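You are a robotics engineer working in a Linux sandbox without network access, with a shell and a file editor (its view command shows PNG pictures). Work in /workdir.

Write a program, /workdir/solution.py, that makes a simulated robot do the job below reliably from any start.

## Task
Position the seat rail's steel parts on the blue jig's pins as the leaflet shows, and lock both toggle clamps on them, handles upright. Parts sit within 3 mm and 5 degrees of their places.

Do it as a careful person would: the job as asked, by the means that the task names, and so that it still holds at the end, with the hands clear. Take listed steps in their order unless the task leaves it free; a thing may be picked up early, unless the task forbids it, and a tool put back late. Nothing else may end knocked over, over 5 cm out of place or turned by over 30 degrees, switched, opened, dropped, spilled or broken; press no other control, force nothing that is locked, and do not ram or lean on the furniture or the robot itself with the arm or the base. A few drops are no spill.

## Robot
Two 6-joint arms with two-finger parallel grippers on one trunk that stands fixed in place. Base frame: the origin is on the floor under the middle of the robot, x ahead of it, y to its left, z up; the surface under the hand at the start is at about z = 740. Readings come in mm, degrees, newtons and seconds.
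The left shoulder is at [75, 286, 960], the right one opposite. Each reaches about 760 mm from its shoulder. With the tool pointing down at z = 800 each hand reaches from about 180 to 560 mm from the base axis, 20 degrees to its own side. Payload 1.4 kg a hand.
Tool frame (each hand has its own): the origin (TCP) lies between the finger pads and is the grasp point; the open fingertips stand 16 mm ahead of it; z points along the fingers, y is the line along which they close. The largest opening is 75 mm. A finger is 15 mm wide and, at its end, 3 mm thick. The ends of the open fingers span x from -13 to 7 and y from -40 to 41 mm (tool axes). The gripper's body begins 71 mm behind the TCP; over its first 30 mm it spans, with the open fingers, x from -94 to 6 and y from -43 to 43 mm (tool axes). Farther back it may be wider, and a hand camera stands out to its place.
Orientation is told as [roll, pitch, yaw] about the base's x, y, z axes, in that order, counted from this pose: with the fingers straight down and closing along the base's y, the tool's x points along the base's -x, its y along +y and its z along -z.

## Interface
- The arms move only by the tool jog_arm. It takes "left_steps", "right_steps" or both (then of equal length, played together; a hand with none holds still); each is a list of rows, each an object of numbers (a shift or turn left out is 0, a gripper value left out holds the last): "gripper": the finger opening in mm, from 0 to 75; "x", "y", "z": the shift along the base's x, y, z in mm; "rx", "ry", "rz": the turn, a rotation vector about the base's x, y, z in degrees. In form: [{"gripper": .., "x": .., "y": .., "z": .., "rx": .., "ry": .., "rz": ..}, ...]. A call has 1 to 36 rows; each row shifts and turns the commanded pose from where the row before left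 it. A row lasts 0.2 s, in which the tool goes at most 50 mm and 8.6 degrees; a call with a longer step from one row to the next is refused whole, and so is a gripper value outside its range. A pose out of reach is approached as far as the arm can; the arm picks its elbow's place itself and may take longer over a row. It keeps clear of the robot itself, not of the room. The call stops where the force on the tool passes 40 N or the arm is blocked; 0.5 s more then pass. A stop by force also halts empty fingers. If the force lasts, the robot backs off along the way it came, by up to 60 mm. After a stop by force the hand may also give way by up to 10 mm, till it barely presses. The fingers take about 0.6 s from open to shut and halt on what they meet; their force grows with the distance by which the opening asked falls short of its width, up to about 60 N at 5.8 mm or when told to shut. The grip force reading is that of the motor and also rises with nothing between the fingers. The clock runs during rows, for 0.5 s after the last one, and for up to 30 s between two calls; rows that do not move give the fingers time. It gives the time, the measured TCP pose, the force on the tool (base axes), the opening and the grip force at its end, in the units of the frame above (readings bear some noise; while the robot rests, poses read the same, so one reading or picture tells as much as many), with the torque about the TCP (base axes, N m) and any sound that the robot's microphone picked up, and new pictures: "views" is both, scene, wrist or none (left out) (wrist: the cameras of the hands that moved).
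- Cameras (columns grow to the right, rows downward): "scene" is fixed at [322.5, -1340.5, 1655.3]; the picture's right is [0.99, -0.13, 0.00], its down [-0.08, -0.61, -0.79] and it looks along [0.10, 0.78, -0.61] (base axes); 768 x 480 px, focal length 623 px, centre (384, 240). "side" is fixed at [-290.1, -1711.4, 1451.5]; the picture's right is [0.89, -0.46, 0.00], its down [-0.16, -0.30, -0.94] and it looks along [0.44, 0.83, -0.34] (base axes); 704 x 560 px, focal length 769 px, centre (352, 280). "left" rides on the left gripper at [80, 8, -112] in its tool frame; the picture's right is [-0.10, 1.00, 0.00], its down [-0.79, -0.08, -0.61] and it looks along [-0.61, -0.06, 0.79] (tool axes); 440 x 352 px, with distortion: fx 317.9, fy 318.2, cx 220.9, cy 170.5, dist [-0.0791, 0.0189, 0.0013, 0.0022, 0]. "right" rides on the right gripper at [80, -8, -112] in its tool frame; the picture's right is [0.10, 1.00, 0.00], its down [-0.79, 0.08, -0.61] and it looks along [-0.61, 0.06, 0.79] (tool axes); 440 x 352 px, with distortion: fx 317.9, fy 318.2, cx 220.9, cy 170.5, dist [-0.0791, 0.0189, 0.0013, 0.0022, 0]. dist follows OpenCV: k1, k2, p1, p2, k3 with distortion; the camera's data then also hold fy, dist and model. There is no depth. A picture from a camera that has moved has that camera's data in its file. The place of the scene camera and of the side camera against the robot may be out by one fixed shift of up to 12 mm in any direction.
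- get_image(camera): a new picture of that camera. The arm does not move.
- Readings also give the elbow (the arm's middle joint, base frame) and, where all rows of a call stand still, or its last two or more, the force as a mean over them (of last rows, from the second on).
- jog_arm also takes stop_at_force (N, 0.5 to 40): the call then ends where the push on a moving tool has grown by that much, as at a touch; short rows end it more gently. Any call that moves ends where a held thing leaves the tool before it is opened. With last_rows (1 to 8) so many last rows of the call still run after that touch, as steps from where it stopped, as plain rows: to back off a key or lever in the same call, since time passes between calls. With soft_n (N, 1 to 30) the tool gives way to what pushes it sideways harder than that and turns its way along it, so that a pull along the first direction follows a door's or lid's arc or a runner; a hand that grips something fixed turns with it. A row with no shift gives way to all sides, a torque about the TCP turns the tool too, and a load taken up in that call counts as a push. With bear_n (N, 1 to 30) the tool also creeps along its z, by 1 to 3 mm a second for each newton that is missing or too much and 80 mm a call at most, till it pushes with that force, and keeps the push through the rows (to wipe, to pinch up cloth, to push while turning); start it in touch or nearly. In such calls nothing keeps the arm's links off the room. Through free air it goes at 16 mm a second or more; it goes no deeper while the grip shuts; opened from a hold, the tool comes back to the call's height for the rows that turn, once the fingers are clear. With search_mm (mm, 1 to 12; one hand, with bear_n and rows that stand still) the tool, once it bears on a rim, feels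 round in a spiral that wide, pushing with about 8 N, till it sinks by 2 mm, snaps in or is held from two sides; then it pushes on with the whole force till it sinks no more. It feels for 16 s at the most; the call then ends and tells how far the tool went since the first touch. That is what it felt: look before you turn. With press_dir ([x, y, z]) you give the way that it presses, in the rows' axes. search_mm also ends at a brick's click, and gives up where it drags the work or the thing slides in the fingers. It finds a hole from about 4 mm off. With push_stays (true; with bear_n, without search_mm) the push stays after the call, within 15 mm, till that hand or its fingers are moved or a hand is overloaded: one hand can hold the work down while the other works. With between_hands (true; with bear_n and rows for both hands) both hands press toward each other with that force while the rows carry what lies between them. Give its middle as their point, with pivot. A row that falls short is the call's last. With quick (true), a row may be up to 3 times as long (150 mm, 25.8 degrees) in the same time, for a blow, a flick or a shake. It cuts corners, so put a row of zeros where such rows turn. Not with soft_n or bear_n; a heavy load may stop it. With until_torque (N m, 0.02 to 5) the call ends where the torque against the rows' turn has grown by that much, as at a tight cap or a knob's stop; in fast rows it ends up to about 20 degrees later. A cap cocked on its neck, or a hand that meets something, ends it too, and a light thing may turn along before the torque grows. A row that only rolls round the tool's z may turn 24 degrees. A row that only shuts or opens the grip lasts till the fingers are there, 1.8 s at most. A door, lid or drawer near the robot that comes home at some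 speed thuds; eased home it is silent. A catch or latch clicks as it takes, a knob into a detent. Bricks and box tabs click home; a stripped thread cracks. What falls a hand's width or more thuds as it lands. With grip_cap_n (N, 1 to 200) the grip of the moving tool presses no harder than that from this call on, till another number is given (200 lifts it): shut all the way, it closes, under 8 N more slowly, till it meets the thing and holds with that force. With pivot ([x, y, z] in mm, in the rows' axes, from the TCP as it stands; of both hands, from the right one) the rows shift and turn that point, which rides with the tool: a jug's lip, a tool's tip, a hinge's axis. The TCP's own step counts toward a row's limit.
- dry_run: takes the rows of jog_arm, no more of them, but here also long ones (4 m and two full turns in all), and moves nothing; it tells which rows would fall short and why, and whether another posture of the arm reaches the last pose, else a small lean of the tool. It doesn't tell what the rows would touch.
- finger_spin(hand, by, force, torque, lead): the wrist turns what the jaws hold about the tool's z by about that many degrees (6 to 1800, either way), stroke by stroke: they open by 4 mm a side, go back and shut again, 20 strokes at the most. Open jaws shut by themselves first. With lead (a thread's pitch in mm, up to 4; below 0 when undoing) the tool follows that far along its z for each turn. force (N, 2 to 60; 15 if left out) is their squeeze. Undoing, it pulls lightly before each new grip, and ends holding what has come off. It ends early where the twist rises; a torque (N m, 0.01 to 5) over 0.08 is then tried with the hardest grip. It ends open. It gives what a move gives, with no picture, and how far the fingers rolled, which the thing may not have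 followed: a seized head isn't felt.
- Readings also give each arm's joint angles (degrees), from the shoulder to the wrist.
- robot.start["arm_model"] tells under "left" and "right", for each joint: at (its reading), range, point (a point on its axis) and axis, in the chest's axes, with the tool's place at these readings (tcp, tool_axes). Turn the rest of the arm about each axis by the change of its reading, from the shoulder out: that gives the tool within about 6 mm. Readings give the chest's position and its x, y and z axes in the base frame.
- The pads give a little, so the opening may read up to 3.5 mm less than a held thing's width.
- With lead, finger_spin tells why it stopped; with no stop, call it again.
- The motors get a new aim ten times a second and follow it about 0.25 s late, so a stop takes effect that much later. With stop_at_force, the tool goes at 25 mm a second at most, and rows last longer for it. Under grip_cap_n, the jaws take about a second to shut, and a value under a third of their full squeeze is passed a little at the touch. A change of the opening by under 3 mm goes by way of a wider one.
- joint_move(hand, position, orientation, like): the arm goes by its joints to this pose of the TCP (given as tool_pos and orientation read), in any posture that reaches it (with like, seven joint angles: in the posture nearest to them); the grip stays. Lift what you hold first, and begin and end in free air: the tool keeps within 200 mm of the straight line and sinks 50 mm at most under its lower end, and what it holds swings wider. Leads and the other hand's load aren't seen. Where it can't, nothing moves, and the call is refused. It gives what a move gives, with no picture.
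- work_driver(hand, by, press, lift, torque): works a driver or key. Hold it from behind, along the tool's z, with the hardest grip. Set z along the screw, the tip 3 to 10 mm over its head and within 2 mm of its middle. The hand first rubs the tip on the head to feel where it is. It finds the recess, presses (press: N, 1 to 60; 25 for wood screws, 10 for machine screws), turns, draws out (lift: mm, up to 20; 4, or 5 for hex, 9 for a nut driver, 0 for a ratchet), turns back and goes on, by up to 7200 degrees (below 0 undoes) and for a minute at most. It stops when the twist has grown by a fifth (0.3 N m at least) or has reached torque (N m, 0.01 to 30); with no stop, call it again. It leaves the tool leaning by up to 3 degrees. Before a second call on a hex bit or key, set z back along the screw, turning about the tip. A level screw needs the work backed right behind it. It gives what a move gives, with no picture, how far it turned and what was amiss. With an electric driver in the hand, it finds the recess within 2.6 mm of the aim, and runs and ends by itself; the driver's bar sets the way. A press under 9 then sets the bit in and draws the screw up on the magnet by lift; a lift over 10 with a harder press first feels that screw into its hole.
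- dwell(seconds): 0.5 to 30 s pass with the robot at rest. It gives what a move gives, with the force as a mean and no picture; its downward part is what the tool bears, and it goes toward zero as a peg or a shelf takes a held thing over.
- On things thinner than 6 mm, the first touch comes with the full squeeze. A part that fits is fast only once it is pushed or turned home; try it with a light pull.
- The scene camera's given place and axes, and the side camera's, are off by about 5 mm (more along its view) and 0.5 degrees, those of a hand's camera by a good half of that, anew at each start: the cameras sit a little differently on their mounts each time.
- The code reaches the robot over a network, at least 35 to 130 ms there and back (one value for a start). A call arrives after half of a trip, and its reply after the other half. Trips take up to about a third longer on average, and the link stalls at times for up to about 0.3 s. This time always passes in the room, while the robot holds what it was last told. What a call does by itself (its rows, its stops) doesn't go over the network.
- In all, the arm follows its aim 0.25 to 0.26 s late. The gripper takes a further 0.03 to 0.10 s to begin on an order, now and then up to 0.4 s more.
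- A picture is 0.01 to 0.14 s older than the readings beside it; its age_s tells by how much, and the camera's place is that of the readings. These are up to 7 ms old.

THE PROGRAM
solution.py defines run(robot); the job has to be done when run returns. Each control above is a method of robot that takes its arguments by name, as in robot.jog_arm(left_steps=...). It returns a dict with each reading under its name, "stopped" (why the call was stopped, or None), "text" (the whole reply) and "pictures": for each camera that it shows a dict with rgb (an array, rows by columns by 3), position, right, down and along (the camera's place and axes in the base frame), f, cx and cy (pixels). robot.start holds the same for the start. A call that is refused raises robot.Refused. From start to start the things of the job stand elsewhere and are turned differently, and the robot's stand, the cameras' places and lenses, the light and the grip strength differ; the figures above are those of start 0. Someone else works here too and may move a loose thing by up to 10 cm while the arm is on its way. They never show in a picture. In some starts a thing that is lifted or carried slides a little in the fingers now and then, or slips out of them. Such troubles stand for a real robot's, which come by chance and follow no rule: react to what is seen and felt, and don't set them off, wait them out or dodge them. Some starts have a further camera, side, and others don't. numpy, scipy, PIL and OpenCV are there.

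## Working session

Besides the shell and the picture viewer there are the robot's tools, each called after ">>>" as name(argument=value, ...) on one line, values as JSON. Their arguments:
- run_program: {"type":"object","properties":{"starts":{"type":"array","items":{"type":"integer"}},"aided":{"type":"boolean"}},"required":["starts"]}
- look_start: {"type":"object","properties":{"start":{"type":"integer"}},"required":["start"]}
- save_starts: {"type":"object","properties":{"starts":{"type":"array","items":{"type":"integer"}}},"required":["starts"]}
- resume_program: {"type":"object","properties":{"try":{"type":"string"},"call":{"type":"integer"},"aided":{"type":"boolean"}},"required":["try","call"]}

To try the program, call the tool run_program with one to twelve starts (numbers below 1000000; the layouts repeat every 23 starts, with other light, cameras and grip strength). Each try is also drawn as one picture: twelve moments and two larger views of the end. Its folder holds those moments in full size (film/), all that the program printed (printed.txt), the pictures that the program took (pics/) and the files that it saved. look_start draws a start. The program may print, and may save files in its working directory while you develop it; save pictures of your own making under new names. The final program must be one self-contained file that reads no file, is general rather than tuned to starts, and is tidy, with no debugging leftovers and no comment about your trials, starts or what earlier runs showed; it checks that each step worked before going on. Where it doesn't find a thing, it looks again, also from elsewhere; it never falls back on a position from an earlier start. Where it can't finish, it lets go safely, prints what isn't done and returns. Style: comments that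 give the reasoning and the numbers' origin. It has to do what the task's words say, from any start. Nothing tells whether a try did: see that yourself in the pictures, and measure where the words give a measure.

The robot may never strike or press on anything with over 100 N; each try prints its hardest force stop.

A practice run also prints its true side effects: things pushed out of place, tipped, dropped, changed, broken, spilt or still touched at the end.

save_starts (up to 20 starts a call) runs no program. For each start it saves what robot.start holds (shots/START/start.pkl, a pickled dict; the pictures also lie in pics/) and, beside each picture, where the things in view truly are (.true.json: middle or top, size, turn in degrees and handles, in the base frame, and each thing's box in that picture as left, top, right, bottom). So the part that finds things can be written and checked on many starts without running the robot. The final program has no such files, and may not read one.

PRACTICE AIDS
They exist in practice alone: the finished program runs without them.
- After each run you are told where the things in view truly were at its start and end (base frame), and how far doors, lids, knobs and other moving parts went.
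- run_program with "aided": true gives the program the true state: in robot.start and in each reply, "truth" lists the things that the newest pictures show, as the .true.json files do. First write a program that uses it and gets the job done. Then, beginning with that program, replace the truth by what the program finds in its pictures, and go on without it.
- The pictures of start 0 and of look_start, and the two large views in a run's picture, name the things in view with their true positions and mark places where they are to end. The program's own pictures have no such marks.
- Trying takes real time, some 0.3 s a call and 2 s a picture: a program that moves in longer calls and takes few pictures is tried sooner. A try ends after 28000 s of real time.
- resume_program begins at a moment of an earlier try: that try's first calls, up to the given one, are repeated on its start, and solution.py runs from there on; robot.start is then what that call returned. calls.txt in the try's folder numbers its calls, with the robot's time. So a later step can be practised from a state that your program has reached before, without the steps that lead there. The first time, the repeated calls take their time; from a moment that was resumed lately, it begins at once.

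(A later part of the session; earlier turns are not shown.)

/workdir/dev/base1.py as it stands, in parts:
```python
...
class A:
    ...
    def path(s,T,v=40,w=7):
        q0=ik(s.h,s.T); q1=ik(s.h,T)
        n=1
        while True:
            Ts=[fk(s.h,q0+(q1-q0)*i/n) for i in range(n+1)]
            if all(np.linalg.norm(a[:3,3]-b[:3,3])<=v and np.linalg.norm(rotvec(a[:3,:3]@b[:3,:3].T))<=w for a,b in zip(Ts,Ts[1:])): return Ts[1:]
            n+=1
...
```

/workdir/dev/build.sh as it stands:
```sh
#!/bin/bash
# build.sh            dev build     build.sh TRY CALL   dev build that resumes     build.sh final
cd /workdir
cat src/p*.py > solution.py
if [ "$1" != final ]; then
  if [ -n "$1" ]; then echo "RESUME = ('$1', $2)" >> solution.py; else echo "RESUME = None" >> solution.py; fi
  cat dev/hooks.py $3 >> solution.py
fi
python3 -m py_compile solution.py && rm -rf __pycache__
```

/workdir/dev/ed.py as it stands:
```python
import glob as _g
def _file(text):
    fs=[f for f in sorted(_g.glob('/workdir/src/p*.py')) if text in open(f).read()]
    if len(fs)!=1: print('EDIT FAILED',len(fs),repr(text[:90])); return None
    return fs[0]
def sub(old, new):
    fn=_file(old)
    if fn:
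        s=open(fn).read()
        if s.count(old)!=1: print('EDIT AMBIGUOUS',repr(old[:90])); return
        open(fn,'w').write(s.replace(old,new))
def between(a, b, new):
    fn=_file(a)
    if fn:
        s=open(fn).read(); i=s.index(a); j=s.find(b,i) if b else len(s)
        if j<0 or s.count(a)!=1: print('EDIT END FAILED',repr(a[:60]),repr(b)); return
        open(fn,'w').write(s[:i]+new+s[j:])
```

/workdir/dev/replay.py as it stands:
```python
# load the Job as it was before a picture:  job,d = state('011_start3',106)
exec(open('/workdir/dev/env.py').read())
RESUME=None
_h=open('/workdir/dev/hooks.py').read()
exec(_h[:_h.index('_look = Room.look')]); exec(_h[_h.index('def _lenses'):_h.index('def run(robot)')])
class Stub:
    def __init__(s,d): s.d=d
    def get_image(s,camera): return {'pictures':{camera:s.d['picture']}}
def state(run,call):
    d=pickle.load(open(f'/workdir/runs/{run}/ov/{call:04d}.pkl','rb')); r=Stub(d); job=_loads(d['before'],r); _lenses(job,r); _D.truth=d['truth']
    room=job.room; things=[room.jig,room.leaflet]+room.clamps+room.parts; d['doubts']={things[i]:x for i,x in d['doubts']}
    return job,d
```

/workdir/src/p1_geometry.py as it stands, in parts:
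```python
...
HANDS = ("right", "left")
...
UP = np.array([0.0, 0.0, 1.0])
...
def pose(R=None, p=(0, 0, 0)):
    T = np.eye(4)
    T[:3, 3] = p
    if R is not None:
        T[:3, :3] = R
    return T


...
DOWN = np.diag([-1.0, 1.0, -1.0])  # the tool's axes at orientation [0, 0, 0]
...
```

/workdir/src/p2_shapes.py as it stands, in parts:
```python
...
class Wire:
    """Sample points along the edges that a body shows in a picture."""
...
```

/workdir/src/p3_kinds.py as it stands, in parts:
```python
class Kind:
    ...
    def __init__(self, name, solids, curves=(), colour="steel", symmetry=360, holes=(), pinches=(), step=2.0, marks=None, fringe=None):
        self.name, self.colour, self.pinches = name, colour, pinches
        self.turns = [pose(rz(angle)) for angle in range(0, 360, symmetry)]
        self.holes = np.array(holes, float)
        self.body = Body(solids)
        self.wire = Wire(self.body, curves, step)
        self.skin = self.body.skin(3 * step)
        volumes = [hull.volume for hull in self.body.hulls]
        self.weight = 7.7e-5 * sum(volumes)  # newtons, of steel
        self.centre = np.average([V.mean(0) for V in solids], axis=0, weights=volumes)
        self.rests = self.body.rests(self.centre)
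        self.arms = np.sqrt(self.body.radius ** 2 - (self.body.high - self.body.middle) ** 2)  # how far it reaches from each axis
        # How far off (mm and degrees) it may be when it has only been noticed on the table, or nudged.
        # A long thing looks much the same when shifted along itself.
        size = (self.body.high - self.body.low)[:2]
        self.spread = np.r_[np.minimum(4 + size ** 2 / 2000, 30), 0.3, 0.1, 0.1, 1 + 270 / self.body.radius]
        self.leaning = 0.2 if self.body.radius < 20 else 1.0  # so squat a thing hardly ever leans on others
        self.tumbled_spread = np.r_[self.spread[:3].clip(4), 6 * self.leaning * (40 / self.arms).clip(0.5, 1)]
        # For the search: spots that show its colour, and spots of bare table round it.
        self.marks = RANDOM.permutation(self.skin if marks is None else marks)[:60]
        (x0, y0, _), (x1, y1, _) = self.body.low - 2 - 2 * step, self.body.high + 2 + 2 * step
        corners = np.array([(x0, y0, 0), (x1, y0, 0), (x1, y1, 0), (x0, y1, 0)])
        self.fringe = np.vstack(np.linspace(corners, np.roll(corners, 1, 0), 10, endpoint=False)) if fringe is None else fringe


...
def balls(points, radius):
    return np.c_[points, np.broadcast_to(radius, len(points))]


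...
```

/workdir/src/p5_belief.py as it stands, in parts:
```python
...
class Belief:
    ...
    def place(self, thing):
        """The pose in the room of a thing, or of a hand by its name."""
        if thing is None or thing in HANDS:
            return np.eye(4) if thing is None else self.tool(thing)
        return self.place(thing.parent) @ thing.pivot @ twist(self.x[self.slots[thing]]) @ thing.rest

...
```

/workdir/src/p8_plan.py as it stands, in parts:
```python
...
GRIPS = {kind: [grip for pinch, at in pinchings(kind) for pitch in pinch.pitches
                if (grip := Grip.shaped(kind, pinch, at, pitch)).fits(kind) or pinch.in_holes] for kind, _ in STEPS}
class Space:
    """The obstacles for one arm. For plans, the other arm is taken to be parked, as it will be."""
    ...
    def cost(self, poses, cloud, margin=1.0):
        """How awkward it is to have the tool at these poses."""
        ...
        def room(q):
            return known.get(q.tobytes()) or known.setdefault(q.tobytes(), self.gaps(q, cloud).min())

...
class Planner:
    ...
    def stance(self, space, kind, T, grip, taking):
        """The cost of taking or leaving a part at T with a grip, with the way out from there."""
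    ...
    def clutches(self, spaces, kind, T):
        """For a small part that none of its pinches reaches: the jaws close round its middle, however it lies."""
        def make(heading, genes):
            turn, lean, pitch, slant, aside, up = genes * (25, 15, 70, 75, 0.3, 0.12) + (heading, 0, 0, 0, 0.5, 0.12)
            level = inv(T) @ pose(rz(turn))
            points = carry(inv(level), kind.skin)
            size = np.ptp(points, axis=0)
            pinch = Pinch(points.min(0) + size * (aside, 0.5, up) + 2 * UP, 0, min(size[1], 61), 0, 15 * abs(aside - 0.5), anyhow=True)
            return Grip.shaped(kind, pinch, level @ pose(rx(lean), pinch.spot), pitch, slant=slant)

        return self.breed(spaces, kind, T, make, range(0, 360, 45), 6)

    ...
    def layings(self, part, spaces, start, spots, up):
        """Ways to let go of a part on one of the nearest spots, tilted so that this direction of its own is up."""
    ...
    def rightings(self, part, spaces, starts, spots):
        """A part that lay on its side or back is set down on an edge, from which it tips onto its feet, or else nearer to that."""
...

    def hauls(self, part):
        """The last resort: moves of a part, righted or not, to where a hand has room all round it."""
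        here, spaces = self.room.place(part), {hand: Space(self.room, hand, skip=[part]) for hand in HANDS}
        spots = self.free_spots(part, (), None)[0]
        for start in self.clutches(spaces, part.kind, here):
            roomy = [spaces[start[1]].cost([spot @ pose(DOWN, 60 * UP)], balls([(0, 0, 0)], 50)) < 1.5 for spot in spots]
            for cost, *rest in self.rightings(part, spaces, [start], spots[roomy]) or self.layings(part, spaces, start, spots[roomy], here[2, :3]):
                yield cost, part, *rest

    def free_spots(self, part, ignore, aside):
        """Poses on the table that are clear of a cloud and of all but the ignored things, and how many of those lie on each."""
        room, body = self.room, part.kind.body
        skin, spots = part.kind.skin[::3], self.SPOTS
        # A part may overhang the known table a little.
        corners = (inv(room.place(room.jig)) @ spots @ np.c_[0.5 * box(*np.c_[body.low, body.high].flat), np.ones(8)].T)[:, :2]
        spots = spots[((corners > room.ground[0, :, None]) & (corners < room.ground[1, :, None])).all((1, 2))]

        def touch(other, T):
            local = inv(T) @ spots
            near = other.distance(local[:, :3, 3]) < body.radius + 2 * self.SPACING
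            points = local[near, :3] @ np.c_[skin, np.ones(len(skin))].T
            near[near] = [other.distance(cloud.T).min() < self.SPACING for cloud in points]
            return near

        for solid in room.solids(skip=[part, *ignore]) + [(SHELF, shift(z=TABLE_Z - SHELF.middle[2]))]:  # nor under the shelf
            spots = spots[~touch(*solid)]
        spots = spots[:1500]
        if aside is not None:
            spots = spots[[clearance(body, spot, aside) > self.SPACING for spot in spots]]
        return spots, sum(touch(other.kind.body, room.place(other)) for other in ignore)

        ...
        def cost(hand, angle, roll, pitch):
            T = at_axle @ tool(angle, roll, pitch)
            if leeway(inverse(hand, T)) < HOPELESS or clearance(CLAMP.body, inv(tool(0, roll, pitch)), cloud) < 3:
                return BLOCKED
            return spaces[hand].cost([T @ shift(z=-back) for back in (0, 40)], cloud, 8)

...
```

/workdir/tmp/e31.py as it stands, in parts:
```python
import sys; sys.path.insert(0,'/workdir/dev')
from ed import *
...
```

View /workdir/shots/20/pics/000_scene.png

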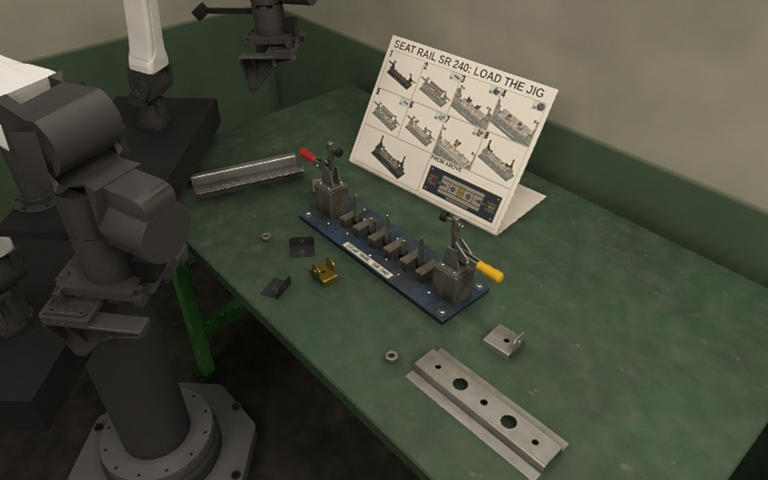

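```bash
cd /workdir; cat > tmp/e32.py <<'E'
import sys; sys.path.insert(0,'/workdir/dev')
from ed import *
between('''    def hauls(self''','''    def free_spots(''','''    def hauls(self, part):
        """The last resort for a small part that no plain grip reaches: moves, righting it or not, to where a hand has room all round."""
        kind, here, spaces = part.kind, self.room.place(part), {hand: Space(self.room, hand, skip=[part]) for hand in HANDS}
        if kind.long or any(self.stance(spaces[hand], kind, here, grip, True) < self.TIGHT for hand in HANDS for grip in GRIPS[kind]):
            return
        spots = self.free_spots(part, (), None)[0]
        for start in self.clutches(spaces, kind, here):
            roomy = spots[[spaces[start[1]].cost([spot @ pose(DOWN, 60 * UP)], balls([(0, 0, 0)], 50)) < 1.5 for spot in spots]]
            for cost, *rest in self.rightings(part, spaces, [start], roomy) or self.layings(part, spaces, start, roomy, here[2, :3]):
                yield cost, part, *rest

''')
sub('''"""For a small part that none of its pinches reaches: the jaws close round its middle, however it lies."""''','''"""Grips in which the jaws just close round a part's middle, however it lies."""''')
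sub("        self.wire = Wire(","        self.long = self.body.radius > 100\n        self.wire = Wire(")
E
python3 tmp/e32.py; grep -n "radius [<>] 100" src/*.py | cut -c1-190; sed -n 1,62p src/p1_geometry.py; sed -n 22,124p src/p6_arm.py; sed -n 1,54p src/p5_belief.py
```

```text
EDIT FAILED 2 '        self.wire = Wire('
src/p7_room.py:171:            if kinds[0].body.radius < 100 and not (camera in HANDS and self.jig.known):
src/p7_room.py:219:            if (kind.body.radius < 100 and apart(T, C) > 1.1 * self.NEAR) or (kind is LEAFLET and T[:2, 0] @ T[:2, 3] < 0):
src/p8_plan.py:30:        grip.cost = (pinch.cost + (pitch / (12 if kind.body.radius > 100 and pinch.axis else 30)) ** 2 + (kind.weight * pinch.spot[1] / 70) ** 2
"""Load the seat rail's steel parts on the blue jig's pins and lock both toggle clamps.

The arms are soft and truly lie up to 6 degrees from where they are read, while a
hole has to meet its pin within 3 mm. So everything is done by sight:

* Wire models of the fingers, the jig and the parts are fitted to the edges in the
  pictures, and one Kalman filter turns these fits into the places of the things and
  the errors of the arms and cameras.
* For each part a grip is chosen that is within reach and clear both where the part
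  lies and on its pins. Where there is none, the part is first set down elsewhere.
* Every step is checked in a new picture before the next one begins.

Units are mm and degrees; a pose is a 4 x 4 matrix.
"""
import contextlib
import copy
import functools
import itertools
import math
import operator
from typing import NamedTuple

import cv2
import numpy as np
from scipy.sparse.csgraph import dijkstra
from scipy.spatial import ConvexHull
from scipy.spatial.distance import cdist
from scipy.spatial.transform import Rotation

TABLE_Z = 740.0  # from the robot's data sheet; the filter takes up the last millimetres
HANDS = ("right", "left")
SIDE = {"right": 1.0, "left": -1.0}  # the left arm is the mirror image of the right one
RANDOM = np.random.default_rng(0)
UP = np.array([0.0, 0.0, 1.0])


# ---------------------------------------------------------------------------- poses

def rx(angle):
    c, s = math.cos(math.radians(angle)), math.sin(math.radians(angle))
    return np.array([[1, 0, 0], [0, c, -s], [0, s, c]])


def ry(angle):
    c, s = math.cos(math.radians(angle)), math.sin(math.radians(angle))
    return np.array([[c, 0, s], [0, 1, 0], [-s, 0, c]])


def rz(angle):
    c, s = math.cos(math.radians(angle)), math.sin(math.radians(angle))
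    return np.array([[c, -s, 0], [s, c, 0], [0, 0, 1]])


def pose(R=None, p=(0, 0, 0)):
    T = np.eye(4)
    T[:3, 3] = p
    if R is not None:
        T[:3, :3] = R
    return T


def shift(x=0.0, y=0.0, z=0.0):
    SAG = np.array([0, -0.25, -0.05, -0.08, 0, 0])  # what a command usually needs on top of the joints' goal
    STIFFNESS = np.array([80, 80, 80, 10, 10, 10])  # N m per radian, from how far the joints yield to a part's weight

    def __init__(self, robot, hand):
        self.robot, self.hand = robot, hand
        self.on_move = lambda hand, q: None
        self.note(robot.start)
        self.sag = self.SAG.copy()
        self.aim = self.q + self.sag  # the command, which the rows add to
        self.load = None  # the weight in the fingers, and its centre in the tool frame

    def note(self, reply):
        self.q, self.gap = read_joints(reply, self.hand), reply[self.hand + "_finger_gap"]
        self.angles = [float(angle) for angle in reply[self.hand + "_joint angles"]]
        self.on_move(self.hand, self.q)

    def anchor(self):
        """Make sure that the robot's command is the aim: rows only add to it, and it may have dropped some."""
        T = forward(self.hand, self.aim)
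        R = T[:3, :3] @ DOWN
        angles = np.degrees([math.atan2(R[2, 1], R[2, 2]), -math.asin(R[2, 0]), math.atan2(R[1, 0], R[0, 0])])
        with contextlib.suppress(self.robot.Refused):  # the next steps still go by what is measured
            self.note(self.robot.joint_move(hand=self.hand, position=T[:3, 3].tolist(), orientation=angles.tolist(), like=self.angles))

    def friction(self, q):
        return self.FRICTION + np.pad(self.GEARING * np.abs(levers(q)), 1)

    def bias(self, q):
        """What a command needs on top of q to hold the arm there, with its load."""
        if self.load is None:
            return self.sag
        weight, centre = self.load
        heights = np.array([carry(forward(self.hand, q + step), centre)[2] for step in np.eye(7, 6) * np.degrees(0.01)])
        torques = weight * (heights[:6] - heights[6]) / 0.01 / 1000
        return self.sag + np.degrees(torques / self.STIFFNESS)

    def play(self, aims, gap=None, **options):
        """Send joint commands as rows, cut to the longest step that a row may take."""
        path = [self.aim]
        for aim in aims:
            step = untwist(inv(forward(self.hand, path[-1])) @ forward(self.hand, aim))
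            pieces = int(max(np.linalg.norm(step[:3]) / 46, np.linalg.norm(step[3:]) / 8)) + 1
            path.extend(np.linspace(path[-1], aim, pieces + 1)[1:])
        for first in range(0, len(path) - 1, 36):
            piece, rows = path[first:first + 37], []
            for A, B in itertools.pairwise(forward(self.hand, q) for q in piece):
                values = np.r_[B[:3, 3] - A[:3, 3], untwist(B @ inv(A))[3:]]
                rows.append(dict(zip(("x", "y", "z", "rx", "ry", "rz"), map(float, values))))
            if gap is not None:
                rows[0]["gripper"] = float(gap)
            try:
                reply = self.robot.jog_arm(**{self.hand + "_steps": rows}, **options)
            except self.robot.Refused as refusal:
                raise Setback(str(refusal)) from refusal
            self.note(reply)
            self.aim = piece[-1]
            if reply["stopped"] or "out of reach" in reply["text"]:  # the robot has dropped the rest of its command
                self.aim = self.q + self.bias(self.q)
                self.anchor()
                if reply["stopped"]:
                    raise (Slip if "left the tool" in reply["stopped"] else Setback)(reply["stopped"])
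                break

    def glide(self, path, gap=None):
        """Go through waypoints (joints, speed), easing in and out of each leg and leading each joint by its friction."""
        aims, q = [], self.q
        for goal, speed in path:
            poses = [forward(self.hand, q + (goal - q) * i / 4) for i in range(5)]
            steps = np.array([untwist(inv(A) @ B) for A, B in zip(poses, poses[1:])])
            # Full speed is 36 mm or 6.5 degrees a row; faster, the soft arm swings past its goal.
            length = 4 * max(np.linalg.norm(steps[:, :3], axis=1).max() / 36, np.linalg.norm(steps[:, 3:], axis=1).max() / 6.5) / speed
            count = math.ceil(length + min(3.0, 2.5 * math.sqrt(length)))
            pace = np.minimum(np.minimum(np.arange(count), np.arange(count)[::-1]) + 1, 4)
            way = np.clip((goal - q) / 0.3, -1, 1)
            leg = [at + self.bias(at) + way * self.friction(at) for at in q + np.outer(np.cumsum(pace) / pace.sum(), goal - q)]
            if aims and len(aims) + len(leg) > 32:
                self.play(aims, gap)
                aims = []
            aims, q = aims + leg, goal
        self.play(aims + [aims[-1], aims[-1], q + self.bias(q)], gap)

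    def nudge(self, goal, shake=False):
        """A small move. The command goes past the goal by the friction and returns to it, so no force is left.

        That is good to about 2 mm. Shaking works the friction out of the joints and is three times as exact."""
        bias, friction = self.bias(goal), self.friction(goal)
        aims = self.q + np.outer((0.5, 1, 1), goal - self.q) + np.clip((goal - self.q) / 0.3, -1, 1) * friction
        # One joint swings against its neighbours, which keeps the tool within some 2 mm sideways.
        against = np.arange(6) == (2 if goal[2] > 45 else 3)
        swings = goal + self.SWINGS * np.where(against, -friction, friction) if shake else []
        self.play(np.array([*aims, *swings, goal]) + bias)

    def home_in(self, goal):
        """In free air, what is still amiss after shaking is the arm's sag in this posture."""
        self.nudge(goal, shake=True)
        self.sag = (self.sag + 0.3 * np.clip(goal - self.q, -1, 1)).clip(-0.7, 0.7)

    def grip(self, gap, force=FIRM):
        """Move the fingers with the arm slack, leaving any load to what it rests on."""
        self.load = None
        self.play([self.q + self.sag] * 5, gap, grip_cap_n=force)


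# ---------------------------------------------------------------------------- belief

class Thing:
    """A thing of the job. Its pose is that of its parent (the room, a hand or the jig), then
    its pivot, then an uncertain twist, then the rest."""

    def __init__(self, kind):
        self.kind, self.parent, self.pivot, self.rest = kind, None, np.eye(4), np.eye(4)
        self.known = False  # found, and not missed since
        self.sightings = 0  # plain views of it since it was found
        self.grip = self.origin = None  # how and where it was last taken
        self.tried = []  # the hands and grips that were tried on it where it lies
        self.fit = None  # its good fit in the newest picture, if there was one
        self.tumbled = False  # it has fallen, and doesn't just stand on the table

    @property
    def spread(self):
        return self.kind.tumbled_spread if self.tumbled else self.kind.spread


class Belief:
    """A Kalman filter over the errors of the arms and cameras and the poses of the things."""

    # An arm's errors: the zeros of its joints, their yield to gravity, and a twist each at the
    # shoulder and the tool. Usual values (for the right arm) and spreads are from calibrating
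    # both arms on the jig; the spreads have room to spare.
    ARM_USUAL = np.r_[[0.0] * 6, 0.4, 0.15, 0.6, -0.55, 0, -0.3, -3.4, -0.12, -1.14, 0, 0.5, 0.5, -2.3, 0.14, -0.25, 0.3]
    ARM_SPREAD = np.r_[1, 1, 1, 3, 3, 3, [0.3] * 4, 10, 4, 3, 0.25, 0.25, 0.05, [1.0] * 3, [0.2] * 3]
    BACKLASH = 0.08  # of joint 1, which no weight holds to one side
    # What this model leaves; it is a new error after some 25 degrees of travel.
    DRIFT, DRIFT_TRAVEL = np.array([0.6, 0.6, 0.6, 0.15, 0.15, 0.15]), 25.0
    HAND_CAMERA = np.array([2.5, 2.5, 3.0, 0.3, 0.3, 0.3])
    ROOM_CAMERA = np.array([9.0, 9.0, 10.0, 0.5, 0.5, 0.5])

    def __init__(self, joints):
        self.x, self.P, self.slots = np.zeros(0), np.zeros((0, 0)), {}
        self.q, self.mounts, self.play = dict(joints), dict(MOUNT), dict.fromkeys(HANDS, 0.0)
        for hand in HANDS:
            self.renew((hand, "arm"), self.ARM_SPREAD)
            self.renew((hand, "drift"), self.DRIFT)
            self.renew((hand, "camera"), self.HAND_CAMERA)

    def renew(self, key, sigmas):
        """Forget all about one block of unknowns."""
        if key not in self.slots:
            self.slots[key] = np.arange(len(sigmas)) + len(self.x)
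            self.x, self.P = np.pad(self.x, (0, len(sigmas))), np.pad(self.P, (0, len(sigmas)))
        k = self.slots[key]
        self.x[k], self.P[k], self.P[:, k] = 0, 0, 0
        self.P[k, k] = np.square(sigmas)

    def loosen(self, key, sigmas):
        self.P[self.slots[key], self.slots[key]] += np.square(sigmas)
```

```bash
cd /workdir; python3 - <<'E'
import sys; sys.path.insert(0,'/workdir/dev')
from ed import *
sub("        self.wire = Wire(self.body, curves, step)","        self.small = self.body.radius < 100\n        self.wire = Wire(self.body, curves, step)")
sub("kinds[0].body.radius < 100","kinds[0].small")
sub("(kind.body.radius < 100 and","(kind.small and")
sub("12 if kind.body.radius > 100 and pinch.axis else 30","12 if pinch.axis and not kind.small else 30")
sub("if kind.long or any(","if not kind.small or any(")
E
echo 3000 > dev/limit; echo 0 > dev/inject; dev/build.sh; export OMP_NUM_THREADS=1; (timeout 100 python3 tmp/c3.py s100 & timeout 100 python3 tmp/j2.py 048_start8 31; wait)
```

```text
s100 bulk [ 694. -181.] 90  right c4 w27/41 ANY p100 world43 way[-0.1 -0.1  1. ] [ 495. -274.  763.] tilt30 world71 11s
4 25.895789861679077 [0.8, 0.8, 0.81, 0.84]
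```

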